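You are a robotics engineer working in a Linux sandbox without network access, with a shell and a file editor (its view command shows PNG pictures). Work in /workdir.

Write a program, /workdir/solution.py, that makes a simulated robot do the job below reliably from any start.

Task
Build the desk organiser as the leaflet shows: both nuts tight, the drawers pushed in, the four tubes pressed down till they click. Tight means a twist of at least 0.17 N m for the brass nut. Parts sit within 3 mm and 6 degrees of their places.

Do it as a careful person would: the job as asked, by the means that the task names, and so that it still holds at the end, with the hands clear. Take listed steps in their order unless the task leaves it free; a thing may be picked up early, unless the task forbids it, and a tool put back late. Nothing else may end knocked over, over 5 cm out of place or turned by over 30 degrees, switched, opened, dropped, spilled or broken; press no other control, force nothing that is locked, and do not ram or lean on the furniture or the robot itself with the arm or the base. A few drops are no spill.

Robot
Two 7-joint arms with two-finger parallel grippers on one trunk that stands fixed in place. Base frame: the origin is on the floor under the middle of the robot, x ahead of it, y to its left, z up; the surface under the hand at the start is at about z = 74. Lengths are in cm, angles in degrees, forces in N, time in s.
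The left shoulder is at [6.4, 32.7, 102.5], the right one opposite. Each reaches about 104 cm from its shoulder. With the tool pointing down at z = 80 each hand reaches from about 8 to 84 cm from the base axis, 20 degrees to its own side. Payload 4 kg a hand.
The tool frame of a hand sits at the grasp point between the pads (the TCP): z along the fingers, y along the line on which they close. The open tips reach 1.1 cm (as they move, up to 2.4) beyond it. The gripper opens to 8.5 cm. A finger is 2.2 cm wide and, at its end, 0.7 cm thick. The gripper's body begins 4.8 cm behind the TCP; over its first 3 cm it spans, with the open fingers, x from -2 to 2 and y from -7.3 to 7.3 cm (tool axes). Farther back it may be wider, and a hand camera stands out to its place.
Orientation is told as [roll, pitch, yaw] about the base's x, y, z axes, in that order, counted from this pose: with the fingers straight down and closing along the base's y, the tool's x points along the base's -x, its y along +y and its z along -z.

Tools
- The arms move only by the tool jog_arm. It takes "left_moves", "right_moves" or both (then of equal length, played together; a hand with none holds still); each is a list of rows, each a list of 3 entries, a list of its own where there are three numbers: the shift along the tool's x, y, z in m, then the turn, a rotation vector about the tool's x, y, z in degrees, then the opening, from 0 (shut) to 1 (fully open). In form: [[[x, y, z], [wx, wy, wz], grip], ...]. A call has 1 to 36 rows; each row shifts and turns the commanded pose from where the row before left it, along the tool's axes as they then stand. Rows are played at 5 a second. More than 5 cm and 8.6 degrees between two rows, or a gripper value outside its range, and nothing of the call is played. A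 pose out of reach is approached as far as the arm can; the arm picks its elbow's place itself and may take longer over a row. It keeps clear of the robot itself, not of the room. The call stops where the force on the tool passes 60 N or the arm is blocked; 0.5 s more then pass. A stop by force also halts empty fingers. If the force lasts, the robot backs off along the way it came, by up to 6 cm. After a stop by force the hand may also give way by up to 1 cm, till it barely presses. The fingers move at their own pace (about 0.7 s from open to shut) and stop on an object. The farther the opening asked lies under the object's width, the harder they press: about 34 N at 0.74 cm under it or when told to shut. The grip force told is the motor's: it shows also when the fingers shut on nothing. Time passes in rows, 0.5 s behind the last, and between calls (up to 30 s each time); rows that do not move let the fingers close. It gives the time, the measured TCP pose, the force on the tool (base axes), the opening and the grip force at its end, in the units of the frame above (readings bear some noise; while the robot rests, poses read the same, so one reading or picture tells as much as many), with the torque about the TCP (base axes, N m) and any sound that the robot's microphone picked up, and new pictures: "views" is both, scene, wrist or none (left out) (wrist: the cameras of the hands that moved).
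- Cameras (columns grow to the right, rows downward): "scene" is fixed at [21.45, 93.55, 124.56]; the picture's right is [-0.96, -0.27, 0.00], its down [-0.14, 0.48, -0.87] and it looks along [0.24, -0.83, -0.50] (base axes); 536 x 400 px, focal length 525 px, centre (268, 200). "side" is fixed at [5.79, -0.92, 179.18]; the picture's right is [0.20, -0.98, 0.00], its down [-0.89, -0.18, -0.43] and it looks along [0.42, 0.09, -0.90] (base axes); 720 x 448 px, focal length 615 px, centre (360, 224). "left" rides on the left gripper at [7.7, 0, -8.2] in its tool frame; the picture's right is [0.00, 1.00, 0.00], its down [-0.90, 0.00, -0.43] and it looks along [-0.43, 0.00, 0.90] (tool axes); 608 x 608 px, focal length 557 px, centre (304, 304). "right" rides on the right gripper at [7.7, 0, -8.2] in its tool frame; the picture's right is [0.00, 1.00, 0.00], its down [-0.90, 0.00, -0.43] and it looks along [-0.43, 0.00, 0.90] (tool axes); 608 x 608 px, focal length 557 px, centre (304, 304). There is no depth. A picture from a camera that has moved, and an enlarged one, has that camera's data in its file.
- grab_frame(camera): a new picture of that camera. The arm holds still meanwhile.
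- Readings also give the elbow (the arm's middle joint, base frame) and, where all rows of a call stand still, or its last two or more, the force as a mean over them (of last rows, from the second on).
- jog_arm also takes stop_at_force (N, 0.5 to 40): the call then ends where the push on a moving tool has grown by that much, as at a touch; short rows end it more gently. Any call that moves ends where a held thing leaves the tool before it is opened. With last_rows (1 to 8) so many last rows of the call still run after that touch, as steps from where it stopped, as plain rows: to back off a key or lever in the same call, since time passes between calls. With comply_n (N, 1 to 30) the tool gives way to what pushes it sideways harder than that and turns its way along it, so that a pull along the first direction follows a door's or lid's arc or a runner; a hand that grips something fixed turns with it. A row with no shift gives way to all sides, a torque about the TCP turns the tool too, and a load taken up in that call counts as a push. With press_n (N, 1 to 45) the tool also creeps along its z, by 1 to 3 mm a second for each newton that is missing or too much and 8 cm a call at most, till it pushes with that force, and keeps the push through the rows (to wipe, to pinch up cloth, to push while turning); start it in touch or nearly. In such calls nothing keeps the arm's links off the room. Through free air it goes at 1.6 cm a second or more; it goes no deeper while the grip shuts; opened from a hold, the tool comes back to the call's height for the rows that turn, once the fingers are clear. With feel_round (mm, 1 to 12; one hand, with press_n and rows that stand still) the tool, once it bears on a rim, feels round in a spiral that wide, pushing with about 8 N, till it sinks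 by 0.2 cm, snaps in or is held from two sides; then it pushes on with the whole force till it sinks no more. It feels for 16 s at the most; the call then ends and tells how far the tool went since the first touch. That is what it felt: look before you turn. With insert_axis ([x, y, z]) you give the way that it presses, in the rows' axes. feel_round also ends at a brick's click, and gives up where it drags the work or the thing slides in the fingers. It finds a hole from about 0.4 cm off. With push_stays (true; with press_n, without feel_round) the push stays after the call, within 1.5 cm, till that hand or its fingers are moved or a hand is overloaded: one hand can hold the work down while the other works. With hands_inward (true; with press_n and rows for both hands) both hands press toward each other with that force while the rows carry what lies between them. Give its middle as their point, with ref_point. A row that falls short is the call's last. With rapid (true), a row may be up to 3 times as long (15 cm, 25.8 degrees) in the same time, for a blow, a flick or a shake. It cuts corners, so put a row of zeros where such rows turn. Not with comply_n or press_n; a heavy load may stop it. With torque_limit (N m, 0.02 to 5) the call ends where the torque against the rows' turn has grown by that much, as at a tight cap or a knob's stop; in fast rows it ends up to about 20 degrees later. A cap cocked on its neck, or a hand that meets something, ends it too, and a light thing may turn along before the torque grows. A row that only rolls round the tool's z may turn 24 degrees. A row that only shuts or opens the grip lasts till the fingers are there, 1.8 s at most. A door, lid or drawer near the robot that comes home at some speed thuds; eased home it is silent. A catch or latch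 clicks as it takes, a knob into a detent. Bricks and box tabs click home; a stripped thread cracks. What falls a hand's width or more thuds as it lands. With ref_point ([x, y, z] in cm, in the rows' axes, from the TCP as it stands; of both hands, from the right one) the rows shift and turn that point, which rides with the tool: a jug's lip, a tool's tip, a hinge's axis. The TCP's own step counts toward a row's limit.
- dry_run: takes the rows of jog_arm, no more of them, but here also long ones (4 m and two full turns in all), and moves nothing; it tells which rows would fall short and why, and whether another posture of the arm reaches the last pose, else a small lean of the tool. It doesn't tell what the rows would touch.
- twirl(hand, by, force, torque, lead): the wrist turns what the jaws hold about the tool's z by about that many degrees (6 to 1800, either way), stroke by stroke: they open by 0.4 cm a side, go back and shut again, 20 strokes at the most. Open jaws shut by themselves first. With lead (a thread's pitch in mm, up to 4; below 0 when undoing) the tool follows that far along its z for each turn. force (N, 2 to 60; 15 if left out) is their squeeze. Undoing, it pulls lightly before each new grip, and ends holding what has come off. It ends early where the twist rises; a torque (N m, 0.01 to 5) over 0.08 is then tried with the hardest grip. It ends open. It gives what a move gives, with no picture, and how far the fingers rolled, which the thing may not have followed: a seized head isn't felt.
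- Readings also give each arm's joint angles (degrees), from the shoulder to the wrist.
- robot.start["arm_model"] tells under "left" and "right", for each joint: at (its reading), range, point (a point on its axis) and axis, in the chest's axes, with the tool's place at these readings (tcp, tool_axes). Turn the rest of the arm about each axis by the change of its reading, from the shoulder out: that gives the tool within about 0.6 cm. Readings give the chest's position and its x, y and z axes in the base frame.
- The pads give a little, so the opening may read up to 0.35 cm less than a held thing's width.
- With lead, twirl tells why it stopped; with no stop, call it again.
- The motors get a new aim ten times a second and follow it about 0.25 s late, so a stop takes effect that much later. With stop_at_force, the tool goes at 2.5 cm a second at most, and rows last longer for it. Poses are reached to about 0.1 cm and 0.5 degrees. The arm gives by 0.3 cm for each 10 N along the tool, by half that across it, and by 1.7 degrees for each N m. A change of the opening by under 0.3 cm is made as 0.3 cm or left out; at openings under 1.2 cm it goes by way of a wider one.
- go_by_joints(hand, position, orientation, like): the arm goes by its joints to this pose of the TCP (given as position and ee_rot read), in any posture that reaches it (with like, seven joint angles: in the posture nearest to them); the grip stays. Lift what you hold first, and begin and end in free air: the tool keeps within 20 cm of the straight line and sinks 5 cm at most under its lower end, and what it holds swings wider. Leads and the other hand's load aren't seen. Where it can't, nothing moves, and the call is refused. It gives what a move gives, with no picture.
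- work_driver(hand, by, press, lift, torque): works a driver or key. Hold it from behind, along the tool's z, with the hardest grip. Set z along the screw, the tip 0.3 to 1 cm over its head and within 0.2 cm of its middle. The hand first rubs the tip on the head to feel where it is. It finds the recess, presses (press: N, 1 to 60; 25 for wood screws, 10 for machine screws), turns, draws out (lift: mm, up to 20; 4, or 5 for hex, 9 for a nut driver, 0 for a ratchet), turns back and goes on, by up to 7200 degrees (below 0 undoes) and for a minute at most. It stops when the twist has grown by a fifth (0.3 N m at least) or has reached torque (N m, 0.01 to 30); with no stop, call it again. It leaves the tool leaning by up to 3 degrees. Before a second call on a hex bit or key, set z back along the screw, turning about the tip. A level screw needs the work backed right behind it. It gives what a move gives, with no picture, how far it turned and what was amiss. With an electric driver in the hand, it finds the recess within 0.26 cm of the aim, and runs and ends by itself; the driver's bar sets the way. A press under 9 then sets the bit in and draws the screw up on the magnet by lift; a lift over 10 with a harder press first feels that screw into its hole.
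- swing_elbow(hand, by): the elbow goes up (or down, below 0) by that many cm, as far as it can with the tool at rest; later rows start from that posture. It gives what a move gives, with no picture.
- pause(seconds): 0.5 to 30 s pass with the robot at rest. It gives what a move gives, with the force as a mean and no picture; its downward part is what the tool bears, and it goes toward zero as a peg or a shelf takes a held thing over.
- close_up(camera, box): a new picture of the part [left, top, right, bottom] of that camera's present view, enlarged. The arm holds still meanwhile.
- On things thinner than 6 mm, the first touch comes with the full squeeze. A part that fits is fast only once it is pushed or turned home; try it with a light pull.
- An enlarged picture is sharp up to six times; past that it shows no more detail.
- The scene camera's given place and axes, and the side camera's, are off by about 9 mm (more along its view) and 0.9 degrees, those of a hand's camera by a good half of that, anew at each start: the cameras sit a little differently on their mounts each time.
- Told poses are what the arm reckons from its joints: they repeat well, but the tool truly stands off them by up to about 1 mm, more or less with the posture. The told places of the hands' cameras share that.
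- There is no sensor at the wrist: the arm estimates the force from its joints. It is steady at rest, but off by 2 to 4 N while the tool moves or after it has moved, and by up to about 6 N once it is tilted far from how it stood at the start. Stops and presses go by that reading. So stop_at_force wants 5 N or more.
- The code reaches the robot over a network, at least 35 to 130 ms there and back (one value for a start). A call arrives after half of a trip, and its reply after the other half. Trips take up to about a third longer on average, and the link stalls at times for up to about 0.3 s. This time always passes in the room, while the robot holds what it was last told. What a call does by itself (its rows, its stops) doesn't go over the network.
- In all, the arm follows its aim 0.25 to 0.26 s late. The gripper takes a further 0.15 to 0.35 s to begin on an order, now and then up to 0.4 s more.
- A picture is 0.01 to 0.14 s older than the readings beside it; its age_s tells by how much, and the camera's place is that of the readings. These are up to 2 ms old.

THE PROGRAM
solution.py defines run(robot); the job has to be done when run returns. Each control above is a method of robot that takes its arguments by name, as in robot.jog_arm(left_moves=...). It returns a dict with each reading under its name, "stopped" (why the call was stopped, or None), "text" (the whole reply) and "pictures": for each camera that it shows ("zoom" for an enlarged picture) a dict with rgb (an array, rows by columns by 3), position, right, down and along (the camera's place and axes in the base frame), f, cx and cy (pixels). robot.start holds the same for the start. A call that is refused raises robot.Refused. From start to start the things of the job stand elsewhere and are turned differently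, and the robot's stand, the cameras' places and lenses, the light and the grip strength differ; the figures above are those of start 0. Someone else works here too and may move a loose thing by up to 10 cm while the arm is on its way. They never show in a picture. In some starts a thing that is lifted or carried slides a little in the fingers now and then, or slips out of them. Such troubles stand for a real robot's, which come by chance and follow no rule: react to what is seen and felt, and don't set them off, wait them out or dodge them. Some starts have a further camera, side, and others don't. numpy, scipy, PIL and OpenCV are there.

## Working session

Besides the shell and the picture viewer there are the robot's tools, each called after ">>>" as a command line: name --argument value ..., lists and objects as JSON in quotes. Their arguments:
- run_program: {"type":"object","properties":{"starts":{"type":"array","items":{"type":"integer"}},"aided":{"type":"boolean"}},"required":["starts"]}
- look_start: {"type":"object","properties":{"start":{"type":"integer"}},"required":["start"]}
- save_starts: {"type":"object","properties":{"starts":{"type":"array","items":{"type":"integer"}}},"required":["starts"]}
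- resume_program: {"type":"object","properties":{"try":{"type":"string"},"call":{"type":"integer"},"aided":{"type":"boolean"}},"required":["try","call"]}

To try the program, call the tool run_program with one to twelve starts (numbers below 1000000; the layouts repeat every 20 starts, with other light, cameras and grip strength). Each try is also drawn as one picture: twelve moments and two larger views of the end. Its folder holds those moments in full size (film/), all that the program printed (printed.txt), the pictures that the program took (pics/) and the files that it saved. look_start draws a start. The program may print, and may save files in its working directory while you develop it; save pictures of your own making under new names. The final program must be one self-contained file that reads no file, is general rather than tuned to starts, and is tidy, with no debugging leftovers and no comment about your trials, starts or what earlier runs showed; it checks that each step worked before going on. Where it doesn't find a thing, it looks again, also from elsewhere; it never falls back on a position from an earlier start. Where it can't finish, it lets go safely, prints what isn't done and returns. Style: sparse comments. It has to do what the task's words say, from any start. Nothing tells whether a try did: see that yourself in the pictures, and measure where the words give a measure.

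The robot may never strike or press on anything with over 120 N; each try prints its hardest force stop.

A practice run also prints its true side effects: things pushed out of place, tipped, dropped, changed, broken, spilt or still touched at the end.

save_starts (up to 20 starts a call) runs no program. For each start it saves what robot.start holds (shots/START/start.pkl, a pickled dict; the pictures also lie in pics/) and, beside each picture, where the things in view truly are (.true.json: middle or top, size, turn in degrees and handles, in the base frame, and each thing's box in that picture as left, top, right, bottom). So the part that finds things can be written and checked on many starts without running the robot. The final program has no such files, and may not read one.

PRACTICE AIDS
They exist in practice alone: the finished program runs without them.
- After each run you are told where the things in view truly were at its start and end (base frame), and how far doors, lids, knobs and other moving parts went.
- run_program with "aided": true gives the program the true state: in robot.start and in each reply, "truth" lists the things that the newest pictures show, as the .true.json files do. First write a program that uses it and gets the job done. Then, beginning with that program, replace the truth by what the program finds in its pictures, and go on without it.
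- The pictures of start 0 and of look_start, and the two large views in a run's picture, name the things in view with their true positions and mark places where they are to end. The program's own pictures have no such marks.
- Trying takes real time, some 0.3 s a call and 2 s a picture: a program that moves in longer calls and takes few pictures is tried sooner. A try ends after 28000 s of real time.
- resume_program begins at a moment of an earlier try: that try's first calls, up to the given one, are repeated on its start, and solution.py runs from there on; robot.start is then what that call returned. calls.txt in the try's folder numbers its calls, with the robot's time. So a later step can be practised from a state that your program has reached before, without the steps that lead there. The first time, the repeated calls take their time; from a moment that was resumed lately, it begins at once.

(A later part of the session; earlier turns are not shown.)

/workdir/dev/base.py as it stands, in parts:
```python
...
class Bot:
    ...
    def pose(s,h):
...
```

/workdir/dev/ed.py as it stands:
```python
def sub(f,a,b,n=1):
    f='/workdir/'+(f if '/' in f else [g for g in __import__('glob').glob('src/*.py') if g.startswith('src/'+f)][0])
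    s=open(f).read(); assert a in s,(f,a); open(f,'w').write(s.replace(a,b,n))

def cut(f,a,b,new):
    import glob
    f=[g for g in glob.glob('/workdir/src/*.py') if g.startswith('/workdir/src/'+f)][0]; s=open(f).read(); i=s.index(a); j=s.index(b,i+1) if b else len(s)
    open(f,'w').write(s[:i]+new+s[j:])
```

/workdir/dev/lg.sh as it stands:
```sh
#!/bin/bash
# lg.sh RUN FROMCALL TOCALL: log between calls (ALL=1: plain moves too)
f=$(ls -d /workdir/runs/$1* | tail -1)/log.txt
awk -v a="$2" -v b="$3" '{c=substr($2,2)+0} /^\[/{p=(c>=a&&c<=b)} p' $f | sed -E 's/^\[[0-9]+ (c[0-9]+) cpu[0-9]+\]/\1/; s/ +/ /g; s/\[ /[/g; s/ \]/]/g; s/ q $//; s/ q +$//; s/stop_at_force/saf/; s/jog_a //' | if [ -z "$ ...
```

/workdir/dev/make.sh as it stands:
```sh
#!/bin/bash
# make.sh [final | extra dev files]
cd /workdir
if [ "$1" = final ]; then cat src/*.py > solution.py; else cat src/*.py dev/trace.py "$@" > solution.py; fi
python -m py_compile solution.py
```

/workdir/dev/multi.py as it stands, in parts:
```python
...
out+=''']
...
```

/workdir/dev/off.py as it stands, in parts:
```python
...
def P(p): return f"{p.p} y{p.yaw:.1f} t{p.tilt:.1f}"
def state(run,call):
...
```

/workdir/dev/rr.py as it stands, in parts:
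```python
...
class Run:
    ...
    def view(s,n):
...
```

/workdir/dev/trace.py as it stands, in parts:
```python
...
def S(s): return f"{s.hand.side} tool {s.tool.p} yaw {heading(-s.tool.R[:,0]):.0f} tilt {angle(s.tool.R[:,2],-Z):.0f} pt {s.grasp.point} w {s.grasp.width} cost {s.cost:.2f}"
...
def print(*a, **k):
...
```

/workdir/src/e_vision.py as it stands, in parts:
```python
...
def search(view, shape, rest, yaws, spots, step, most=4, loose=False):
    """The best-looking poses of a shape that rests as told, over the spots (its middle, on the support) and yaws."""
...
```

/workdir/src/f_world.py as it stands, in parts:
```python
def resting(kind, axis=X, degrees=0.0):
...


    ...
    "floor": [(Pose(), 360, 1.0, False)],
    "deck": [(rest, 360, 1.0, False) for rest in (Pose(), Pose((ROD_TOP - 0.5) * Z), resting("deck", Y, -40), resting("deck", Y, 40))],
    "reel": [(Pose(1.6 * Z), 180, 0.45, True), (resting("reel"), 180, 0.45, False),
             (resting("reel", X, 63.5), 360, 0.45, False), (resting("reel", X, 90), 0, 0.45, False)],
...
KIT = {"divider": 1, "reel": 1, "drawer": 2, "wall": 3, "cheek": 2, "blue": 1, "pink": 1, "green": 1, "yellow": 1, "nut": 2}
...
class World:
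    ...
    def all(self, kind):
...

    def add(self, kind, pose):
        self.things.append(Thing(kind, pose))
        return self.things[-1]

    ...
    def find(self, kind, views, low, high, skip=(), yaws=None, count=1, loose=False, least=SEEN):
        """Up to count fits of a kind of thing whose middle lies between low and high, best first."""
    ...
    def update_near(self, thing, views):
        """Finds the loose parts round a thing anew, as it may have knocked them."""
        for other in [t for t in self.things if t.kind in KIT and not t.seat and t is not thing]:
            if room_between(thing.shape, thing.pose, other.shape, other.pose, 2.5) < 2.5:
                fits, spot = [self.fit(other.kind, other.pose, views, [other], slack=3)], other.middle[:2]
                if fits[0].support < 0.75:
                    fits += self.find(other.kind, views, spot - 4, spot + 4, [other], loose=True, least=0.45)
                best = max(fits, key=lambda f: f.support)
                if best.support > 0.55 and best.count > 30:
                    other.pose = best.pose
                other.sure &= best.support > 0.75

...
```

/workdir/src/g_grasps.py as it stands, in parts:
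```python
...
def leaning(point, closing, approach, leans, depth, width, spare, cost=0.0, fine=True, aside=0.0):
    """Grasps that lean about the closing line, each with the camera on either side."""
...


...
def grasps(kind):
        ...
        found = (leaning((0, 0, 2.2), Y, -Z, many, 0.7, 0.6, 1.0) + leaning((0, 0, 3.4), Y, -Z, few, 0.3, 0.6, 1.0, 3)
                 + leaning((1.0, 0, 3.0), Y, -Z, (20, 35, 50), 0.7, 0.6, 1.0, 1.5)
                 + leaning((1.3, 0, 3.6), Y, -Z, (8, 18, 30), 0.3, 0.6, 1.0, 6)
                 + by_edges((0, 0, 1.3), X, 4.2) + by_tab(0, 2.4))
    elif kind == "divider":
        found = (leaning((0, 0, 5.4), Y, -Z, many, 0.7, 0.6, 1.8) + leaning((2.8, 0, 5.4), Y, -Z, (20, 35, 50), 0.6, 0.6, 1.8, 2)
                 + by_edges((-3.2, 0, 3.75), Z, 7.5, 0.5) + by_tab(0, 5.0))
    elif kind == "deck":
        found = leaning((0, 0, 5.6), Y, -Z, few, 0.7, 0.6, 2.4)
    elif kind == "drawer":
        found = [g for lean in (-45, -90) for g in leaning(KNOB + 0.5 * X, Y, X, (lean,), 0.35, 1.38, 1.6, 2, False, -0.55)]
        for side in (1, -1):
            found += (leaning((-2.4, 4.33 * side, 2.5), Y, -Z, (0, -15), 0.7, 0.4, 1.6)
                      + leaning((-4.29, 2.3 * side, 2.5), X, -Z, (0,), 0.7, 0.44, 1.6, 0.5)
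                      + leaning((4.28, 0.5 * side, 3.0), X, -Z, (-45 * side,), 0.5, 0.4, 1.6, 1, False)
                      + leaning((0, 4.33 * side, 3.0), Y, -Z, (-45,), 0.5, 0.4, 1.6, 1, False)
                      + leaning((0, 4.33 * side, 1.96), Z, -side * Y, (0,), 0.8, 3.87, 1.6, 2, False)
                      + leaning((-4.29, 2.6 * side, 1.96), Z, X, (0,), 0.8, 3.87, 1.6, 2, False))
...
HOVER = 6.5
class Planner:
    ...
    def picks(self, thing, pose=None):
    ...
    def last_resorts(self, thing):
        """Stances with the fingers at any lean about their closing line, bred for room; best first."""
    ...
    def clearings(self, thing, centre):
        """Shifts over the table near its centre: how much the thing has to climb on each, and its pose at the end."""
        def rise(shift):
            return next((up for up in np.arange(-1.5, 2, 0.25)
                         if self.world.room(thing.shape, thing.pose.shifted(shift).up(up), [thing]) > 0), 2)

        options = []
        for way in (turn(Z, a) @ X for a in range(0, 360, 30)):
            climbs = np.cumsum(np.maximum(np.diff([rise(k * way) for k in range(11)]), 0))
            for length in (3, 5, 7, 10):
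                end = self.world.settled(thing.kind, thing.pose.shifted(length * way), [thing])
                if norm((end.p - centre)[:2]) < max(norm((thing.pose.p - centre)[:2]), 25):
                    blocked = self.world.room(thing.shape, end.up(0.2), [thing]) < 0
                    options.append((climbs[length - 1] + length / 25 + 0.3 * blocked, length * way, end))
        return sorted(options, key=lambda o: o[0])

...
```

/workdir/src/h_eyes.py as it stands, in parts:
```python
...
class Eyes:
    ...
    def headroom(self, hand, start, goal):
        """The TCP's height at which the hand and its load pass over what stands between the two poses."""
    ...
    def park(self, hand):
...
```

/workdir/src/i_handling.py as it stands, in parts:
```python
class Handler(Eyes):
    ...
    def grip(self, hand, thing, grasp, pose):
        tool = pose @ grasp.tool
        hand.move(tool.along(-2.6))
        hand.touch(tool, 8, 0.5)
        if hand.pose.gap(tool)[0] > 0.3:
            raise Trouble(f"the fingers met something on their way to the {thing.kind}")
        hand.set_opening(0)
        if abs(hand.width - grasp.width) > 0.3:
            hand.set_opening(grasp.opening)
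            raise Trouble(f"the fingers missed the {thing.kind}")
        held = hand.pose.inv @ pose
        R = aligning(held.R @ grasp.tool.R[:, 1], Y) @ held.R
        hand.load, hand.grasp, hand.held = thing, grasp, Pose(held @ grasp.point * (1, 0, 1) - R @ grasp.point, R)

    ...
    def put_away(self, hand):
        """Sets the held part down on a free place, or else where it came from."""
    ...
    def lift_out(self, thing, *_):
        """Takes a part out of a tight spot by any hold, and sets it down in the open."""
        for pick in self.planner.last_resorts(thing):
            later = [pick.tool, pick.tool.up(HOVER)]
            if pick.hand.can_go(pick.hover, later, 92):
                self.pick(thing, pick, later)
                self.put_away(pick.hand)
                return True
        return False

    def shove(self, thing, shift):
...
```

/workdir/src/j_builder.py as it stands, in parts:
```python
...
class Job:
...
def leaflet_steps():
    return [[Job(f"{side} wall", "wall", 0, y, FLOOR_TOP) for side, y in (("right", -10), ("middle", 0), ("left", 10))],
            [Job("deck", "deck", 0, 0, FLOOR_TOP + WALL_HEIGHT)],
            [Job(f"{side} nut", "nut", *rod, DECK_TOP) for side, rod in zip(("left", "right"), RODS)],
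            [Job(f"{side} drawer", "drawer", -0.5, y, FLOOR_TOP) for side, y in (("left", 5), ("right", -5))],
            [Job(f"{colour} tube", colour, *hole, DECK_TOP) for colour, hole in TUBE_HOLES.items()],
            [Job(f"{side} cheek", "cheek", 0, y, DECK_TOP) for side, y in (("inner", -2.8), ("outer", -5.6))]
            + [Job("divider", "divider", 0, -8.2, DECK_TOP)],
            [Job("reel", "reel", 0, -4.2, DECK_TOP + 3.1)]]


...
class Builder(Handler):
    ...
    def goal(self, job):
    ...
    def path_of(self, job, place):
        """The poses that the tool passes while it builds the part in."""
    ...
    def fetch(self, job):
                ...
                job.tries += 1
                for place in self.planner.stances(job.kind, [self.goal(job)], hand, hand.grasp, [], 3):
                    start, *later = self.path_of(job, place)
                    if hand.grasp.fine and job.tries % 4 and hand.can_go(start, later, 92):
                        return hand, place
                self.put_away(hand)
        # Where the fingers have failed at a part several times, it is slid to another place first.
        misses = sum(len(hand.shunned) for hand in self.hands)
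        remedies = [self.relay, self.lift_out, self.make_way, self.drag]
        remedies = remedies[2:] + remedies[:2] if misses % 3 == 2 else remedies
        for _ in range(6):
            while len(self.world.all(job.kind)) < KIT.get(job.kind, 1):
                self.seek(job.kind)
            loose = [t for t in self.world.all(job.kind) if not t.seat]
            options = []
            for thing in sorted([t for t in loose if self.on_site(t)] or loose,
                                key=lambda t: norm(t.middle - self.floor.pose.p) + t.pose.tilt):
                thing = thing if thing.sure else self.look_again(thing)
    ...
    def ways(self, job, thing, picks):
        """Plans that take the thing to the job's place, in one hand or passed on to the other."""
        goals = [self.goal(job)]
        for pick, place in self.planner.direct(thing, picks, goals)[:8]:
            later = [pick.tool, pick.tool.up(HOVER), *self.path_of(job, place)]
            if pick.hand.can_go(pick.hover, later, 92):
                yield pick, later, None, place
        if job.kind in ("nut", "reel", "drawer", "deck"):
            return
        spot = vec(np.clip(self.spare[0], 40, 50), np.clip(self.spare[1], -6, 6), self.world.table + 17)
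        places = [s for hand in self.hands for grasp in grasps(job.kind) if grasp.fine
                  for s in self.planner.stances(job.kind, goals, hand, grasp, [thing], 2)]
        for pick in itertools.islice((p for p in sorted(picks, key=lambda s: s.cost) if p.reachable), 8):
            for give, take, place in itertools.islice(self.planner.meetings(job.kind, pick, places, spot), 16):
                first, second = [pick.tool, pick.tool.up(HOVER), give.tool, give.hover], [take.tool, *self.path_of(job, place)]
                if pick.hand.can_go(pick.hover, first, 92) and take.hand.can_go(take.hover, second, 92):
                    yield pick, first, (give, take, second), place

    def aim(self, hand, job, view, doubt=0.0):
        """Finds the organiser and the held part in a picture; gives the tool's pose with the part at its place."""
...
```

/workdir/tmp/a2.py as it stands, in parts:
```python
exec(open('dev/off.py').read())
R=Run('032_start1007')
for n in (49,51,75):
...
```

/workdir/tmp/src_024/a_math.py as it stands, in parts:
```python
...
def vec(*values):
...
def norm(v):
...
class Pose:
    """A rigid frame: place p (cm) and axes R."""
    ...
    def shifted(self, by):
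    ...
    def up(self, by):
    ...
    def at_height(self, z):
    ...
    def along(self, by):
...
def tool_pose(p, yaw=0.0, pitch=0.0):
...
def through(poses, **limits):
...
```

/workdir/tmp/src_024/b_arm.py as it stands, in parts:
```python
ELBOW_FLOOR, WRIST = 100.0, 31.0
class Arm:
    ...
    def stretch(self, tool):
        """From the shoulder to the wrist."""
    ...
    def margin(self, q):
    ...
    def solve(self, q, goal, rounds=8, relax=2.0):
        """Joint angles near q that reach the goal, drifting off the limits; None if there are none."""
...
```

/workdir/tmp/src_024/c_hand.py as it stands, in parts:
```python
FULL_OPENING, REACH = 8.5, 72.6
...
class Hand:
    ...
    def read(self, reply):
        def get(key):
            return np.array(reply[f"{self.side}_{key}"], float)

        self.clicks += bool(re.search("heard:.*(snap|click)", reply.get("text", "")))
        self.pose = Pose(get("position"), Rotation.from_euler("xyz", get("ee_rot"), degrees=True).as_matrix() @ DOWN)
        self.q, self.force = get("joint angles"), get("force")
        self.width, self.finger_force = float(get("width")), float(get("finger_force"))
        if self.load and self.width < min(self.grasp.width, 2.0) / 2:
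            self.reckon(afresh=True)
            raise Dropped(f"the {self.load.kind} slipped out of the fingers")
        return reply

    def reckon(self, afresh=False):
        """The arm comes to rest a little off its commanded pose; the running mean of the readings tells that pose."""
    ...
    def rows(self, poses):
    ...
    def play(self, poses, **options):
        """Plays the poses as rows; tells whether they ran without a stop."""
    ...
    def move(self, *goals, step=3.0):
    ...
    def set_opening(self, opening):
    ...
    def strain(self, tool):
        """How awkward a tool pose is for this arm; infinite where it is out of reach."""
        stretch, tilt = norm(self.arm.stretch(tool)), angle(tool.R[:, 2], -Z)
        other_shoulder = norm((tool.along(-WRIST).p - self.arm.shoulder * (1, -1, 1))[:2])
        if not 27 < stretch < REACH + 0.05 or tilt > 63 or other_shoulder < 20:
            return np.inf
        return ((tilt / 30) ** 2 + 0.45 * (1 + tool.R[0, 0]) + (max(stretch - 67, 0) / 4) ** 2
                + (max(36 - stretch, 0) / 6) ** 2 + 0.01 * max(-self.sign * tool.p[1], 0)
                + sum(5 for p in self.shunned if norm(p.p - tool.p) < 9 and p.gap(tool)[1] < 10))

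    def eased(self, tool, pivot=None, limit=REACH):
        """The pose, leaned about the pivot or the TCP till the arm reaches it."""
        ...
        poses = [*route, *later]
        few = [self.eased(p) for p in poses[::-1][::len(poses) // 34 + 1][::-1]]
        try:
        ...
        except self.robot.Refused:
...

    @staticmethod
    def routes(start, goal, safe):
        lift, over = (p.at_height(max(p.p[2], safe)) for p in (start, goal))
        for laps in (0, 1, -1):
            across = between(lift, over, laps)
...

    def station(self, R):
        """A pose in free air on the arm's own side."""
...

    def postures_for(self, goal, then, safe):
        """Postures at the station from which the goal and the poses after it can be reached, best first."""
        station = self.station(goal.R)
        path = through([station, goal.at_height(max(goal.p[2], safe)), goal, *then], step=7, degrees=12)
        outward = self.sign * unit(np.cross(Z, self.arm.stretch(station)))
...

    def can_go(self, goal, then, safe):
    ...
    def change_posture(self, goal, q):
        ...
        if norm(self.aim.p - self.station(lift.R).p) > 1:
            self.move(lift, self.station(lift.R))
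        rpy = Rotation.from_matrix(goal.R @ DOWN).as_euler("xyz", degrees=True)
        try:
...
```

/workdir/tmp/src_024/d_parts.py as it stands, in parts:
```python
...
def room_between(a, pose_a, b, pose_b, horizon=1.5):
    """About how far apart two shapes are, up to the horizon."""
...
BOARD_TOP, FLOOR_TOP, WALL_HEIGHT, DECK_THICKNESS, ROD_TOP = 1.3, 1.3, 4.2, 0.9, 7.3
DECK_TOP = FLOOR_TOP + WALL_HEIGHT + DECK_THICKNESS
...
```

```bash
cd /workdir && ALL=1 W=200 dev/lg.sh 032_start1005 713 718 | head -12; cat > tmp/a3.py <<'E'
exec(open('dev/off.py').read())
B=state('032_start1005',705)
job=next(j for j in B.jobs if j.name=='inner cheek')
th=sorted([t for t in B.world.all('cheek') if not t.seat],key=lambda t: norm(t.middle - B.floor.pose.p))[0]
pick,later,meeting,place=next(B.ways(job,th,B.planner.picks(th)))
print(S(pick),S(place),sep='\n')
h=pick.hand
B.world.things.remove(th); h.load,h.grasp,h.held=th,pick.grasp,pick.grasp.tool.inv; h.width=0.6
h.aim=pick.tool.up(1.5)
start,*then=B.path_of(job,place)
safe=B.headroom(h,h.aim,start); print('safe',safe, P(start), norm(h.arm.stretch(start)), norm(h.arm.stretch(start.at_height(safe))))
for s in (92,safe):
    print(s,[round(r,1) for r,q in h.postures_for(start,then,s)])
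q=h.postures_for(start,then,92)[0][1]
path=through([h.station(start.R), start.at_height(safe), start, *then], step=7, degrees=12)
for p in path:
    e=h.eased(p); n=h.arm.solve(q,e); print(P(e), round(norm(h.arm.stretch(e)),1), None if n is None else (n.round(), round(h.arm.margin(n),1)))
    if n is None: break
    q=n
E
python tmp/a3.py
```

```text
c713 look 131 left [54.91 33.26 83.7] y177.2 t179.9
c713 FIT 160 refit cheek [130, 131] [54.88 33.23 75.3] y-2.8 t0.0 q0.91 s0.92 c0.96 n360 d[0. -0.03 0. 0.01 -0.01 -0.06]
c714 l 1 [54.95 33.27 83.35] [-0.1 0.1 -2.8] F [0. -1.3 0.7] w 1.65 0.1
c715 ! l 6 {'saf': 8} [54.94 33.31 80.84] [-0.1 0.1 -2.8] F [-0.6 -1.2 -0.4] w 1.65 0.1
c716 l 1 [54.94 33.31 80.83] [-0.1 0.1 -2.8] F [-0.8 -1.3 -0.5] w 0.6 28.8
c717 l 3 [54.9 33.28 82.31] [-0.1 0.1 -2.8] F [-1.8 -0.5 -0.3] w 0.6 29.4
c717 PLACE left tool [65.31 -1.82 85.83] yaw 1 tilt 0 pt [0. 0. 3.4] w 0.6 cost 6.40
c717 PRINT inner cheek: the left hand does not reach [65. -2. 89.]
c718 ! pause l 0 {'seconds': 0.5} [54.89 33.28 82.28] [-0.1 0.1 -2.8] F [-1.7 -0.4 -0.2] w 0.6 29.4 q [-33 55 -60 94 -127 -64 -39] 
left tool [54.82 33.28 80.86] yaw -3 tilt 0 pt [0.  0.  3.4] w 0.6 cost 3.00
left tool [65.31 -1.82 85.83] yaw 1 tilt 0 pt [0.  0.  3.4] w 0.6 cost 6.40
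safe 97.63033612003441 [65.31 -1.82 88.63] y-178.5 t179.9 70.40066967830164 73.11509845853007
92 [7.7, 8.2, 5.7, 2.4, 3.0, 0.0]
97.63033612003441 []
[ 44.21  21.35 106.27] y-178.5 t179.9 52.7 (array([-25.,  22., -60.,  88.,  19.,  81., 142.]), 32.6)
[ 48.43  16.72 104.54] y-178.5 t179.9 55.8 (array([-13.,  30., -57.,  80.,  25.,  83., 136.]), 34.1)
[ 52.65  12.08 102.82] y-178.5 t179.9 59.6 (array([ -3.,  38., -53.,  70.,  30.,  85., 132.]), 31.7)
[ 56.87   7.45 101.09] y-178.5 t179.9 63.7 (array([  6.,  46., -50.,  58.,  33.,  89., 132.]), 28.1)
[61.09  2.81 99.36] y-178.5 t179.9 68.3 (array([ 15.,  54., -47.,  41.,  36.,  94., 135.]), 22.6)
[65.31 -1.82 97.63] y-178.5 t179.0 72.6 (array([ 27.,  66., -43.,  12.,  40., 104., 143.]), -4.1)
[65.31 -1.82 93.13] y-178.5 t179.9 71.6 (array([ 24.,  66., -43.,  22.,  39.,  97., 140.]), 5.7)
[65.31 -1.82 88.63] y-178.5 t179.9 70.4 (array([ 22.,  67., -43.,  30.,  39.,  90., 137.]), 14.1)
[65.31 -1.82 88.63] y-178.5 t179.9 70.4 (array([ 22.,  67., -43.,  30.,  39.,  90., 137.]), 14.0)
[65.31 -1.82 85.83] y-178.5 t179.9 69.8 (array([ 21.,  68., -43.,  34.,  39.,  86., 136.]), 17.5)
[65.31 -1.82 92.33] y-178.5 t179.9 71.4 (array([ 23.,  66., -43.,  24.,  39.,  96., 139.]), 7.7)
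```

```bash
cd /workdir && cat > tmp/probe.py <<'E'
def DEV(robot):
    b = Builder(robot); b.world.table = 74
    b.park(b.left); h = b.right
    for pitch in (45, 25, 0):
        for yaw in (0, 40):
            out = []
            for y in (-25, -12, 0, 12):
                for z in (81,):
                    R = tool_pose((0, 0, 0), yaw, -pitch).R
                    if R[0, 2] < 0: R = tool_pose((0, 0, 0), yaw, pitch).R
                    first = Pose(vec(48, y, z), R)
                    poses = through([h.aim, first.up(15), first], step=12, degrees=25)[-6:]
                    poses += [first.shifted(vec(-1.5 * k, 0, 0)) for k in range(1, 29)]
                    t = robot.dry_run(right_moves=h.rows(poses))['text']
                    m = re.search(r'\(row (\d+): ([^;]*)', t)
                    out.append(f"y{y}: " + (f"{np.round(poses[int(m[1]) - 1].along(-31).p)} {m[2][-14:]}" if m else 'ok'))
            print(pitch, yaw, ' | '.join(out))
E
dev/make.sh tmp/probe.py
```

```text
(no output)
```

>>> run_program --starts '[1011]' --aided true

```text
start 1011: the program ran to its end; ended at 5 s after 26 calls; force stops 0; side effects: none; picture: runs/033_start1011/film.png
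truly, at the start (base frame, cm): organiser floor middle [44.0, 1.3, 77.6], turned -89.0 degrees; handled deck middle [29.9, 1.9, 77.9], turned -88.0 degrees; side wall middle [47.5, 38.1, 77.4], turned -97.0 degrees; side wall middle [47.0, 33.6, 77.4], turned -97.0 degrees; side wall middle [46.5, 29.1, 77.4], turned -97.0 degrees; little drawer middle [34.3, -21.4, 77.2], turned -90.0 degrees; little drawer middle [31.8, -34.0, 77.2], turned -134.0 degrees; forked cheek middle [36.1, 39.4, 77.1], turned -97.0 degrees; forked cheek middle [35.6, 34.9, 77.1], turned -97.0 degrees; tape reel middle [33.6, 26.1, 76.9], turned -97.0 degrees; note divider middle [45.8, 22.7, 78.6], turned -97.0 degrees; brass nut middle [30.7, 35.6, 76.0], turned -10.0 degrees; brass nut middle [30.0, 31.2, 76.0], turned 1.0 degrees; pencil tube middle [49.0, -30.3, 79.4], turned 90.0 degrees; pencil tube middle [49.0, -19.1, 79.4], turned 90.0 degrees; pencil tube middle [43.3, -42.6, 75.5], turned -167.0 degrees
truly, at the end (base frame, cm): organiser floor middle [44.0, 1.3, 77.6], turned -89.0 degrees; handled deck middle [29.9, 1.9, 77.9], turned -88.0 degrees; side wall middle [47.5, 38.1, 77.4], turned -97.0 degrees; side wall middle [47.0, 33.6, 77.4], turned -97.0 degrees; side wall middle [46.5, 29.1, 77.4], turned -97.0 degrees; little drawer middle [34.3, -21.4, 77.2], turned -90.0 degrees; little drawer middle [31.8, -34.0, 77.2], turned -134.0 degrees; forked cheek middle [36.1, 39.4, 77.1], turned -97.0 degrees; forked cheek middle [35.6, 34.9, 77.1], turned -97.0 degrees; tape reel middle [33.6, 26.1, 76.9], turned -97.0 degrees; note divider middle [45.8, 22.7, 78.6], turned -97.0 degrees; brass nut middle [30.7, 35.6, 76.0], turned -10.0 degrees; brass nut middle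 [30.0, 31.2, 76.0], turned 1.0 degrees; pencil tube middle [49.0, -30.3, 79.4], turned 90.0 degrees; pencil tube middle [49.0, -19.1, 79.4], turned 90.0 degrees; pencil tube middle [43.3, -42.6, 75.5], turned -167.0 degrees
```

```bash
cd /workdir && grep -E '^(45|25|0) ' runs/033_start1011/printed.txt | cut -c1-220
```

```text
(no output)
```

```bash
cd /workdir && head -c 1500 runs/033_start1011/printed.txt; grep PRINT runs/033_start1011/log.txt | cut -c1-230 | head
```

```text
[4 c6 cpu0] PRINT 45 0 y-25: [ 26. -25. 103.]  the shoulder) | y-12: [ 14. -12. 103.]  the shoulder) | y0: [ -1.   0. 103.] e robot's body | y12: ok
[4 c10 cpu0] PRINT 45 40 y-25: [ 27. -39. 103.]  the shoulder) | y-12: [ 27. -26. 103.]  the shoulder) | y0: [ 18. -14. 103.]  the shoulder) | y12: [  1.  -2. 103.] e robot's body
[4 c14 cpu0] PRINT 25 0 y-25: [ 26. -25. 109.]  the shoulder) | y-12: [ 12. -12. 109.]  the shoulder) | y0: [  0.   0. 109.] e robot's body | y12: ok
[4 c18 cpu0] PRINT 25 40 y-25: [ 27. -33. 109.]  the shoulder) | y-12: [ 23. -20. 109.]  the shoulder) | y0: ok | y12: [  0.   4. 109.] e robot's body
[4 c22 cpu0] PRINT 0 0 y-25: [ 26. -25. 112.]  the shoulder) | y-12: ok | y0: [  6.   0. 112.] e robot's body | y12: ok
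[4 c26 cpu0] PRINT 0 40 y-25: [ 24. -25. 112.]  the shoulder) | y-12: [  6. -12. 112.]  the shoulder) | y0: ok | y12: ok
```

```bash
cd /workdir && W=200 dev/lg.sh 032_start1008 215 256 | grep -v go_by | tail -22; W=260 dev/lg.sh 032_start1004 828 838 | head
```

```text
c216 ! l 6 {'saf': 8} [64.39 28.51 78.05] [-0.3 15.6 -73.4] F [-0.7 1.5 -1.5] w 3.04 0.0
c218 PASS left tool [45.66 7.47 91.92] yaw -40 tilt 39 pt [2.8 0. -0.35] w 2.0 cost 0.00 -> right tool [50.2 4.88 92.42] yaw 8 tilt 39 pt [0. 0. 2.4] w 0.6 cost 0.00
c220 ! l 13 [59.02 22.38 90.15] [-8.1 3.7 -65.9] F [-1. 0.8 -1.5] w 0.0 27.6 q [20 45 20 68 -15 78 -115] ['stopped in row 6 (left hand): the held thing left the tool; the commanded pose is now the mea
c220 PRINT left wall: the wall slipped out of the fingers
c221 ! pause l 0 {'seconds': 0.5} [59.03 22.38 90.15] [-8.3 3.6 -65.9] F [-1.3 0.6 -1.8] w 0.0 27.9 q [20 45 20 68 -15 79 -115] 
c222 ! pause r 0 {'seconds': 0.5} [25.98 -55.98 105.97] [-0.1 0. 1.1] F [0.6 -0.2 0.] w 2.39 0.0 q [57 5 115 106 175 -76 60] 
c232 FIT 46 find wall [43, 44] [66.94 29.56 75.5] y12.8 t90.0 q0.78 s0.78 c0.98 n487 
c243 FIT 47 find wall [45, 46, 47] [66.91 29.56 75.56] y12.8 t89.9 q0.84 s0.84 c0.99 n689 
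c243 FIT 48 fit divider [45, 46, 47] [68.93 32.27 75.42] y-0.0 t1.6 q0.25 s0.29 c0.80 n611 d[-0.04 0.12 0.14 1.02 -1.47 -0.12]
c243 FIT 49 find divider [45, 46, 47] [69.04 32.27 75.33] y0.1 t17.0 q0.85 s0.85 c0.99 n611 
c243 PICK wall left tool [64.64 26.89 77.4] yaw 13 tilt 0 pt [-2.8 0. 2.1] w 5.8 cost 7.69
c247 FIT 50 refit wall [48] [67.82 25.44 75.59] y12.8 t90.0 q0.88 s0.89 c0.96 n256 d[-0.02 -0.02 -0.02 0.11 0.03 -0.02]
c249 FIT 51 refit wall [48, 49] [67.82 25.45 75.59] y12.8 t90.0 q0.91 s0.91 c0.96 n511 d[0. 0. 0.01 0. -0.01 0.02]
c251 ! l 6 {'saf': 8} [64.61 26.84 77.41] [0. 0.2 12.6] F [1.4 0.8 -1.9] w 6.64 0.0
c252 ! l 1 [64.78 26.79 78.29] [0.2 -0.2 12.6] F [0.2 2.6 0.5] w 1.99 0.1 q ['stopped in row 1 (left hand): the force on the tool passed its limit at 60 N (the readings are from after the stop); the c
c253 PRINT left wall: the fingers missed the wall
c254 ! pause l 0 {'seconds': 0.5} [64.82 26.8 78.25] [0.2 -0.1 12.6] F [-0.1 1.2 -2.6] w 6.55 0.1 q [-12 60 -40 72 39 62 136] 
c255 ! pause r 0 {'seconds': 0.5} [25.98 -55.98 105.97] [-0.1 0. 1.1] F [0.1 0.8 0.6] w 2.39 0.1 q [57 5 114 106 175 -76 60] 
c828 PLACE left tool [59.04 20.16 88.87] yaw -48 tilt 15 pt [0. 0. 7.2] w 2.95 cost 0.44
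c830 HARNESS drop pink 15 of 18 [58.97 20.19 91.77]
c831 PRINT pink tube: the pink slipped out of the fingers
c832 ! pause l 0 {'seconds': 0.5} [59.03 20.2 91.94] [-0.1 -15.6 -48.2] F [-0.4 0.1 2.6] w 0.0 18.8 q [-148 -36 -137 91 -44 58 -105] 
c833 ! pause r 0 {'seconds': 0.5} [25.96 -56. 106.03] [-0.1 -0.1 76.6] F [0.8 0.1 0.5] w 8.52 0.0 q [-43 0 6 104 0 76 -54] 
c834 ! l 3 [57.98 21.21 97.02] [-0.1 -15.5 -48.2] F [2.1 2.2 -0.3] w 0.0 23.3 q ['stopped in row 3 (left hand): the held thing left the tool; the commanded pose is now the measured one']
c834 PRINT pink tube: the left hand was stopped on its way
c835 ! pause l 0 {'seconds': 0.5} [57.98 21.21 97.02] [-0.1 -15.5 -48.2] F [2.2 2.2 -0.3] w 0.0 23.6 q [-147 -32 -134 88 -40 64 -109] 
c836 ! pause r 0 {'seconds': 0.5} [25.96 -56. 106.03] [-0.1 -0.1 76.6] F [0.7 0.1 0.4] w 8.52 0.1 q [-43 0 6 104 0 76 -54] 
```

```bash
cd /workdir && cat > tmp/e1.py <<'E'
exec(open('dev/ed.py').read())
sub('c', "self.width < min(self.grasp.width, 2.0) / 2:", "self.width < max(self.grasp.width - 1.5, self.grasp.width / 2):")
sub('c', '''        other_shoulder = norm((tool.along(-WRIST).p - self.arm.shoulder * (1, -1, 1))[:2])
        if not 27 < stretch < REACH + 0.05 or tilt > 63 or other_shoulder < 20:''',
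'''        wrist = tool.along(-WRIST).p[:2]
        if not 27 < stretch < REACH + 0.05 or tilt > 63 or norm(wrist) < 13 or norm(wrist - self.arm.shoulder[:2] * (1, -1)) < 20:''')
sub('c', '''    @staticmethod
    def routes(start, goal, safe):
        lift, over = (p.at_height(max(p.p[2], safe)) for p in (start, goal))
''', '''    def over(self, pose, safe):
        return self.eased(pose.at_height(safe), limit=REACH - 1.5) if pose.p[2] < safe else pose

    def routes(self, start, goal, safe):
        lift, over = self.over(start, safe), self.over(goal, safe)
''')
sub('c', "[station, goal.at_height(max(goal.p[2], safe)), goal, *then]", "[station, self.over(goal, safe), goal, *then]")
sub('i', "        hand.set_opening(0)\n        if abs(hand.width", "        hand.set_opening(max(grasp.width - 2, 0))\n        if abs(hand.width")
sub('j', '''(("inner", -2.8), ("outer", -5.6))]
            + [Job("divider", "divider", 0, -8.2, DECK_TOP)],''', '''(("inner", -2.8), ("outer", -5.6))],
            [Job("divider", "divider", 0, -8.2, DECK_TOP)],''')
sub('j', "[self.relay, self.lift_out, self.make_way, self.drag]\n        remedies = remedies[2:] + remedies[:2]", "[self.relay, self.lift_out, self.make_way, self.drag, self.clear_round]\n        remedies = remedies[2:] + remedies[:2]")
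sub('j', '''("nut", "reel", "drawer", "deck"):''', '''("nut", "reel", "drawer"):''')
sub('i', '''        for pick in self.planner.last_resorts(thing):
            later = [pick.tool, pick.tool.up(HOVER)]
            if pick.hand.can_go(pick.hover, later, 92):
                self.pick(thing, pick, later)
                self.put_away(pick.hand)
                return True
        return False
''', '''        for find in (self.planner.picks, self.planner.last_resorts):
            for pick in sorted(find(thing), key=lambda s: s.cost)[:16]:
                later = [pick.tool, pick.tool.up(HOVER)]
                if pick.hand.can_go(pick.hover, later, 92):
                    self.pick(thing, pick, later)
                    self.put_away(pick.hand)
                    return True
        return False

    def clear_round(self, thing, *_):
        """Sets a loose part that hems this one in down elsewhere."""
        gaps = {t: room_between(thing.shape, thing.pose, t.shape, t.pose, 3) for t in self.world.loose() if t is not thing}
        thing.sure = False
        return any(self.lift_out(other) for other in sorted(gaps, key=gaps.get) if gaps[other] < 3)
''')
sub('f', '''    def add(self, kind, pose):''', '''    def loose(self):
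        return [t for t in self.things if t.kind in KIT and not t.seat]

    def add(self, kind, pose):''')
sub('f', '''        for other in [t for t in self.things if t.kind in KIT and not t.seat and t is not thing]:
            if room_between(''', '''        for other in self.loose():
            if other is not thing and room_between(''')
sub('f', '''    "deck": [(rest, 360, 1.0, False) for rest in (Pose(), Pose((ROD_TOP - 0.5) * Z), resting("deck", Y, -40), resting("deck", Y, 40))],''',
'''    "deck": [(rest, 360, 1.0, False) for rest in (Pose(), Pose((ROD_TOP - 0.5) * Z),
                                                  *(resting("deck", Y, a) for a in (40, -40, 115, -115, 95, -95, 70, -70)))],''')
sub('g', '''        found = leaning((0, 0, 5.6), Y, -Z, few, 0.7, 0.6, 2.4)
''', '''        found = leaning((0, 0, 5.6), Y, -Z, many, 0.7, 0.6, 2.4)
        found += [g for side in (1, -1) for g in leaning((-3.8 * side, 0, 0.45), Z, side * X, (0,), 0.7, 0.9, 1.4, 2, False)]
''')
sub('g', '''                if norm((end.p - centre)[:2]) < max(norm((thing.pose.p - centre)[:2]), 25):''',
'''                if norm((end.p - centre)[:2]) < max(norm((thing.pose.p - centre)[:2]), 25) and (way[0] > -0.1 or end.p[0] > 27):''')
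E
python tmp/e1.py && dev/make.sh && cat > tmp/a4.py <<'E'
exec(open('dev/off.py').read())
import time
R=Run('032_start1007'); B=state('032_start1007',246)
B.world.things.remove(B.deck)
for vs in ((49,50),(51,52,53)):
    views=[R.view(n) for n in vs]; t=time.time()
    f=B.world.find('deck',views,vec(55,-18),vec(85,15),loose=True)
    print([(P(x.pose),round(x.quality,2)) for x in f], time.time()-t)
th=B.world.add('deck',f[0].pose); job=B.steps[1][0]
picks=B.planner.picks(th); print([S(p) for p in picks[:4]])
t=time.time(); w=next(B.ways(job,th,picks),None); print(w and (S(w[0]), w[2] and (S(w[2][0]),S(w[2][1])), S(w[3])), time.time()-t)
print([len(grasps(k)) for k in ('deck',)])
E
python tmp/a4.py
```

```text
[('[69.09 -0.79 79.58] y-179.2 t98.0', 0.98)] 27.89885902404785
[('[69.15 -0.79 79.56] y-179.7 t97.9', 0.98)] 39.40414595603943
[]
None 0.13924503326416016
[18]
```

```bash
cd /workdir && python dev/multi.py 032_start1007:246:261 032_start1011:414:427 032_start1004:893:905 032_start1005:705 && sed -n '259,262p' runs/032_start1007/calls.txt | cut -c1-150; sed -n '425,428p' runs/032_start1011/calls.txt | cut -c1-150;  sed -n '903,906p' runs/032_start1004/calls.txt | cut -c1-150
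```

```text
259 498.0 s dry_run
260 501.4 s jog_arm
261 502.8 s jog_arm
262 503.9 s pause
425 1129.4 s dry_run
426 1132.3 s jog_arm
427 1133.5 s jog_arm
428 1134.6 s pause
903 2080.6 s jog_arm
904 2081.7 s pause
905 2082.8 s pause
906 2084.0 s jog_arm
```

>>> resume_program --try "runs/032_start1007" --call 261 --aided true

```text
start 1007: the program ran to its end; ended at 1136 s after 244 calls; force stops 0; side effects: none; picture: runs/034_start1007/film.png
truly, at the start (base frame, cm): organiser floor middle [59.9, -2.4, 77.6], turned -90.0 degrees; handled deck middle [45.8, -2.6, 77.9], turned -93.0 degrees; side wall middle [64.3, 32.8, 77.4], turned -90.0 degrees; side wall middle [64.3, 28.3, 77.4], turned -90.0 degrees; side wall middle [64.3, 23.8, 77.4], turned -90.0 degrees; little drawer middle [49.3, -26.4, 77.2], turned -90.0 degrees; little drawer middle [47.1, -39.8, 77.2], turned -15.0 degrees; forked cheek middle [52.8, 32.8, 77.1], turned -90.0 degrees; forked cheek middle [52.8, 28.3, 77.1], turned -90.0 degrees; tape reel middle [51.8, 19.3, 76.9], turned -90.0 degrees; note divider middle [64.3, 17.3, 78.6], turned -90.0 degrees; brass nut middle [54.1, 23.9, 76.0], turned 84.0 degrees; brass nut middle [45.1, 27.9, 76.0], turned -170.0 degrees; pencil tube middle [79.3, -37.7, 75.5], turned -74.0 degrees; pencil tube middle [64.0, -24.1, 79.4], turned 90.0 degrees; pencil tube middle [53.2, -49.6, 75.5], turned -19.0 degrees
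truly, at the end (base frame, cm): organiser floor middle [60.0, -2.4, 77.6], turned -90.0 degrees; handled deck middle [60.8, -2.4, 83.4], turned -90.0 degrees; side wall middle [60.8, -2.4, 77.4], turned -90.0 degrees; side wall middle [60.8, 7.6, 77.4], turned -90.0 degrees; side wall middle [60.8, -12.4, 77.4], turned -90.0 degrees; little drawer middle [49.3, -26.4, 77.2], turned -90.0 degrees; little drawer middle [47.1, -39.8, 77.2], turned -15.0 degrees; forked cheek middle [52.8, 32.8, 77.1], turned -90.0 degrees; forked cheek middle [52.8, 28.3, 77.1], turned -90.0 degrees; tape reel middle [51.8, 19.3, 76.9], turned -90.0 degrees; note divider middle [64.3, 17.3, 78.6], turned -90.0 degrees; brass nut middle [54.1, 23.9, 76.0], turned 84.0 degrees; brass nut middle [45.1, 27.9, 76.0], turned -170.0 degrees; pencil tube middle [79.3, -37.7, 75.5], turned -74.0 degrees; pencil tube middle [64.0, -24.1, 79.4], turned 90.0 degrees; pencil tube middle [53.2, -49.6, 75.5], turned -19.0 degrees
Not done: left nut, right nut, left drawer, right
```

>>> resume_program --try "runs/032_start1011" --call 427 --aided true

```text
start 1011: the program ran to its end; ended at 1482 s after 147 calls; force stops 0; side effects: none; picture: runs/035_start1011/film.png
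truly, at the start (base frame, cm): organiser floor middle [44.0, 1.3, 77.6], turned -89.0 degrees; handled deck middle [29.9, 1.9, 77.9], turned -88.0 degrees; side wall middle [47.5, 38.1, 77.4], turned -97.0 degrees; side wall middle [47.0, 33.6, 77.4], turned -97.0 degrees; side wall middle [46.5, 29.1, 77.4], turned -97.0 degrees; little drawer middle [34.3, -21.4, 77.2], turned -90.0 degrees; little drawer middle [31.8, -34.0, 77.2], turned -134.0 degrees; forked cheek middle [36.1, 39.4, 77.1], turned -97.0 degrees; forked cheek middle [35.6, 34.9, 77.1], turned -97.0 degrees; tape reel middle [33.6, 26.1, 76.9], turned -97.0 degrees; note divider middle [45.8, 22.7, 78.6], turned -97.0 degrees; brass nut middle [30.7, 35.6, 76.0], turned -10.0 degrees; brass nut middle [30.0, 31.2, 76.0], turned 1.0 degrees; pencil tube middle [49.0, -30.3, 79.4], turned 90.0 degrees; pencil tube middle [49.0, -19.1, 79.4], turned 90.0 degrees; pencil tube middle [43.3, -42.6, 75.5], turned -167.0 degrees
truly, at the end (base frame, cm): organiser floor middle [43.7, 1.3, 77.6], turned -91.0 degrees; handled deck middle [44.5, 1.3, 83.4], turned -91.0 degrees; side wall middle [44.7, 11.3, 77.4], turned -91.0 degrees; side wall middle [44.5, 1.3, 77.4], turned -91.0 degrees; side wall middle [44.4, -8.7, 77.4], turned -91.0 degrees; little drawer middle [43.5, 6.4, 77.2], turned -91.0 degrees; little drawer middle [27.6, 2.0, 75.9], turned -180.0 degrees; forked cheek middle [36.1, 39.4, 77.1], turned -97.0 degrees; forked cheek middle [35.6, 34.9, 77.1], turned -97.0 degrees; tape reel middle [33.6, 26.1, 76.9], turned -97.0 degrees; note divider middle [45.8, 22.7, 78.6], turned -97.0 degrees; brass nut middle [46.4, -10.7, 81.1], turned 35.0 degrees; brass nut middle [46.7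, 13.1, 81.1], turned -96.0 degrees; pencil tube middle [49.0, -30.3, 79.4], turned 90.0 degrees; pencil tube middle [49.0, -19.1, 79.4], turned 90.0 degrees; pencil tube middle [43.3, -42.6, 75.5], turned -167.0 degrees
Not done: right drawer, green tube, yellow tube, b
```

>>> resume_program --try "runs/032_start1004" --call 905 --aided true

```text
start 1004: the program ran to its end; ended at 4122 s after 809 calls; force stops 0; side effects: none; picture: runs/036_start1004/film.png
truly, at the start (base frame, cm): organiser floor middle [55.3, 12.4, 77.6], turned -94.0 degrees; handled deck middle [40.0, 11.0, 77.9], turned -90.0 degrees; side wall middle [57.8, 48.3, 77.4], turned -89.0 degrees; side wall middle [57.9, 43.8, 77.4], turned -89.0 degrees; side wall middle [58.0, 39.3, 77.4], turned -89.0 degrees; little drawer middle [44.3, -11.4, 77.2], turned -90.0 degrees; little drawer middle [46.1, -30.1, 77.1], turned 26.0 degrees; forked cheek middle [46.3, 48.1, 77.1], turned -89.0 degrees; forked cheek middle [46.4, 43.6, 77.1], turned -89.0 degrees; tape reel middle [45.6, 34.5, 76.9], turned -89.0 degrees; note divider middle [58.1, 32.8, 78.6], turned -89.0 degrees; brass nut middle [40.2, 48.1, 76.0], turned 108.0 degrees; brass nut middle [39.0, 40.9, 76.0], turned 91.0 degrees; pencil tube middle [59.0, -20.3, 79.4], turned 90.0 degrees; pencil tube middle [59.0, -9.1, 79.4], turned 90.0 degrees; pencil tube middle [59.0, -14.7, 77.9], turned 90.0 degrees
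truly, at the end (base frame, cm): organiser floor middle [55.2, 12.5, 77.6], turned -93.0 degrees; handled deck middle [56.1, 12.4, 83.4], turned -93.0 degrees; side wall middle [56.1, 12.4, 77.4], turned -93.0 degrees; side wall middle [55.5, 2.4, 77.4], turned -93.0 degrees; side wall middle [56.7, 22.4, 77.4], turned -93.0 degrees; little drawer middle [46.5, -11.8, 77.2], turned -96.0 degrees; little drawer middle [50.1, 7.7, 77.2], turned -93.0 degrees; forked cheek middle [49.7, 36.6, 75.6], turned 127.0 degrees; forked cheek middle [56.0, 9.6, 82.2], turned -94.0 degrees; tape reel middle [45.6, 34.5, 76.9], turned -89.0 degrees; note divider middle [58.1, 31.5, 78.6], turned -89.0 degrees; brass nut middle [45.9, 24.7, 74.7], turned 163.0 degrees; brass nut middle [58.8, 24.2, 81.2], turned 131.0 degrees; pencil tube middle [77.8, -22.2, 75.5], turned -168.0 degrees; pencil tube middle [71.1, -11.7, 75.5], turned 7.0 degrees; pencil tube middle [54.5, -17.5, 76.8], turned 157.0 degrees
Not done: inner cheek, outer cheek, divider, reel
```

```bash
cd /workdir && W=170 dev/lg.sh 035_start1011 425 640 | grep -v ' ! ' | grep -v go_by | grep -v 'base organiser'| head -50
```

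```text
c427 === JOB right drawer
c427 PICK drawer left tool [33.31 -29.38 79.5] yaw -44 tilt 15 pt [-2.4 4.33 2.5] w 0.4 cost 0.67
c431 FIT 0 refit drawer [0] [32.35 -34.54 75.26] y-44.2 t0.0 q0.00 s0.03 c0.02 n399 d[0.1 -0.03 -0.1 0.03 -0.25 0.1]
c431 FIT 1 TWIN drawer [0] [32.36 -34.49 75.26] y136.1 t0.0 q0.00 s0.03 c0.04 n417 d[-0.02 0.04 0. -0.03 0.01 -179.66]
c431 find drawer nothing
c442 find drawer nothing
c453 FIT 2 find drawer [3, 4] [33.23 -2.79 78.53] y-0.4 t172.3 q0.97 s0.99 c0.93 n358 
c467 FIT 3 find drawer [5, 6, 7] [33.27 -2.73 78.65] y-0.4 t170.8 q0.92 s0.93 c0.99 n591 
c467 PRINT right drawer: the drawer is not where it was
c470 PICK drawer right tool [27.53 -2.7 77.56] yaw -0 tilt 9 pt [-5.29 0. 2.18] w 1.38 cost 2.11
c474 FIT 4 refit drawer [8] [33.21 -2.76 78.73] y-0.5 t170.7 q0.92 s0.94 c0.93 n161 d[-0.04 0.02 -0.09 -0.05 0.14 0.07]
c476 FIT 5 refit drawer [8, 9] [33.19 -2.76 78.71] y-0.5 t170.3 q0.75 s0.76 c0.93 n280 d[-0.02 -0. 0.02 -0.06 0.41 0.04]
c476 FIT 6 find drawer [9] [33.24 -2.74 78.41] y-0.0 t173.1 q0.68 s0.71 c0.91 n122 
c480 SETDOWN right tool [27.86 -3.19 77.73] yaw 90 tilt 0 pt [-5.29 0. 2.18] w 1.38 cost 2.45
c483 FIT 7 SLID drawer [10] [27.9 3.12 80.28] y89.8 t177.3 q0.61 s0.78 c0.75 n59 d[0.41 0.02 0.55 0.38 -2.53 0.15]
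c483 in tool [-0.87 0. 2.37] [-0.23 2.78 0.16] [0.69, 0.71, 0.78, 0.58, 0.71]
c486 PICK drawer left tool [27.84 -4.09 77.32] yaw 89 tilt 42 pt [-5.29 0. 2.18] w 1.38 cost 4.47
c491 PRINT right drawer: the right hand was stopped on its way
c493 PICK drawer left tool [27.84 -4.09 77.32] yaw 89 tilt 42 pt [-5.29 0. 2.18] w 1.38 cost 4.47
c497 PRINT right drawer: the right hand was stopped on its way
c499 PICK drawer left tool [27.84 -4.09 77.32] yaw 89 tilt 42 pt [-5.29 0. 2.18] w 1.38 cost 4.47
c503 PRINT right drawer: the right hand was stopped on its way
c505 PICK drawer left tool [27.84 -4.09 77.32] yaw 89 tilt 42 pt [-5.29 0. 2.18] w 1.38 cost 4.47
c509 PRINT right drawer: the right hand was stopped on its way
c511 PICK drawer left tool [27.84 -4.09 77.32] yaw 89 tilt 42 pt [-5.29 0. 2.18] w 1.38 cost 4.47
c515 PRINT right drawer: the right hand was stopped on its way
c517 PICK drawer left tool [27.84 -4.09 77.32] yaw 89 tilt 42 pt [-5.29 0. 2.18] w 1.38 cost 4.47
c521 PRINT right drawer: the right hand was stopped on its way
c523 PICK drawer left tool [27.84 -4.09 77.32] yaw 89 tilt 42 pt [-5.29 0. 2.18] w 1.38 cost 4.47
c527 PRINT right drawer: the right hand was stopped on its way
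c529 PICK drawer left tool [27.84 -4.09 77.32] yaw 89 tilt 42 pt [-5.29 0. 2.18] w 1.38 cost 4.47
c533 PRINT right drawer: the right hand was stopped on its way
c533 PRINT right drawer: given up
c537 PRINT clearing the hands: the right hand was stopped on its way
c543 PRINT clearing the hands: the right hand was stopped on its way
c549 PRINT clearing the hands: the right hand was stopped on its way
c555 PRINT clearing the hands: the right hand was stopped on its way
c561 PRINT clearing the hands: the right hand was stopped on its way
c567 PRINT clearing the hands: the right hand was stopped on its way
c574 PRINT Not done: right drawer, green tube, yellow tube, blue tube, pink tube, inner cheek, outer cheek, divider, reel
c574 END
```

```bash
cd /workdir && ALL=1 W=330 dev/lg.sh 035_start1011 484 497 | head -20; grep -h "stopped on its way" runs/0[12]*/log.txt runs/03[0-2]*/log.txt | sed 's/.*PRINT//' | sort | uniq -c | sort -rn | head
```

```text
c484 ! r 8 {'saf': 7} [27.85 -3.2 78.56] [0.2 0. 89.9] F [0.7 0.3 -2.1] w 1.4 35.1
c485 r 1 [27.85 -3.21 78.56] [0.2 0. 89.9] F [0.6 0.2 -1.5] w 2.97 0.1
c486 r 3 [27.94 -3.19 85.18] [0.1 0. 89.9] F [1.5 -2.2 -1.7] w 2.97 0.1
c486 PICK drawer left tool [27.84 -4.09 77.32] yaw 89 tilt 42 pt [-5.29 0. 2.18] w 1.38 cost 4.47
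c487 l 1 [25.97 56.01 106.02] [0. 0. -50.1] F [0.1 -0.5 -0.1] w 2.99 0.0
c488 ! r 15 [37.23 -21.15 106.19] [-0.1 -0.4 89.9] F [-0.9 -1.3 -2.] w 2.97 0.0 q [-23 63 -127 99 53 117 176] ['right hand out of reach, approached as far as the arm can: row 13 (row 13: joint 6, 7 at its end (1 is at the shoulder); short by 0.5 cm and 0.0 degrees)']
c489 ! r 4 [37.28 -21.23 106.25] [-0.2 -0.1 89.4] F [-0.3 -1. -3.5] w 2.97 0.1 q ['right hand out of reach, approached as far as the arm can: row 1 (row 1: joint 6, 7 at its end (1 is at the shoulder); short by 1.8 cm and 0.0 degrees)']
c490 ! r 3 [37.29 -21.41 106.23] [-0.2 -0.2 89.4] F [-0.4 -1.2 -2.7] w 2.97 0.1 q ['right hand out of reach, approached as far as the arm can: row 2 (row 2: joint 6, 7 at its end (1 is at the shoulder); short by 2.7 cm and 0.0 degrees)']
c491 ! r 4 [37.33 -21.53 106.25] [-0.2 -0.2 89.4] F [-0.4 -1.3 -2.1] w 2.97 0.0 q ['right hand out of reach, approached as far as the arm can: row 1 (row 1: joint 6, 7 at its end (1 is at the shoulder); short by 1.7 cm and 0.0 degrees)']
c491 PRINT right drawer: the right hand was stopped on its way
c492 ! pause l 0 {'seconds': 0.5} [25.97 56.01 106.02] [0. 0. -50.1] F [-0.5 -0.5 0.] w 2.99 0.1 q [-42 0 8 104 0 76 -81] 
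c493 ! pause r 0 {'seconds': 0.5} [37.33 -21.52 106.25] [-0.2 -0.2 89.4] F [-0.3 -1.3 -2.2] w 2.97 0.0 q [-23 63 -127 99 53 118 176] 
c493 PICK drawer left tool [27.84 -4.09 77.32] yaw 89 tilt 42 pt [-5.29 0. 2.18] w 1.38 cost 4.47
c494 ! r 3 [37.34 -21.71 106.36] [-0.5 -0.2 89.1] F [0. -1.8 -0.8] w 2.97 0.1 q ['right hand out of reach, approached as far as the arm can: row 2 (row 2: joint 6, 7 at its end (1 is at the shoulder); short by 2.6 cm and 0.0 degrees)']
c495 ! r 4 [37.35 -21.8 106.36] [-0.5 -0.2 89.1] F [-0.5 -1.9 -1.7] w 2.97 0.1 q ['right hand out of reach, approached as far as the arm can: row 1 (row 1: joint 6, 7 at its end (1 is at the shoulder); short by 1.6 cm and 0.0 degrees)']
c496 ! r 3 [37.4 -21.92 106.34] [-0.5 -0.2 89.1] F [0.2 -2.5 -1.9] w 2.97 0.1 q ['right hand out of reach, approached as far as the arm can: row 2 (row 2: joint 6, 7 at its end (1 is at the shoulder); short by 2.5 cm and 0.0 degrees)']
c497 ! r 4 [37.39 -22.01 106.34] [-0.5 -0.2 88.6] F [-0.6 -3.1 -0.1] w 2.97 0.1 q ['right hand out of reach, approached as far as the arm can: row 1 (row 1: joint 6, 7 at its end (1 is at the shoulder); short by 1.6 cm and 0.0 degrees)']
c497 PRINT right drawer: the right hand was stopped on its way
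     10  clearing the hands: the left hand was stopped on its way
      9  right wall: the left hand was stopped on its way
      1  survey: the right hand was stopped on its way
      1  pink tube: the right hand was stopped on its way
      1  pink tube: the left hand was stopped on its way
      1  green tube: the right hand was stopped on its way
      1  divider: the left hand was stopped on its way
```

```bash
cd /workdir && cat > tmp/e1.py <<'E'
exec(open('dev/ed.py').read())
sub('c', '''            self.move(lift, self.station(lift.R))
        rpy =''', '''            self.play([self.eased(p) for p in through([self.aim, lift, self.station(lift.R)], step=3)])
            self.reckon(afresh=True)
        if self.aim.p[2] < 92:
            return False
        rpy =''')
E
python tmp/e1.py && python dev/multi.py 032_start1007:246:261 032_start1011:414:427 032_start1004:893:905 032_start1005:705 
```

```text
(no output)
```

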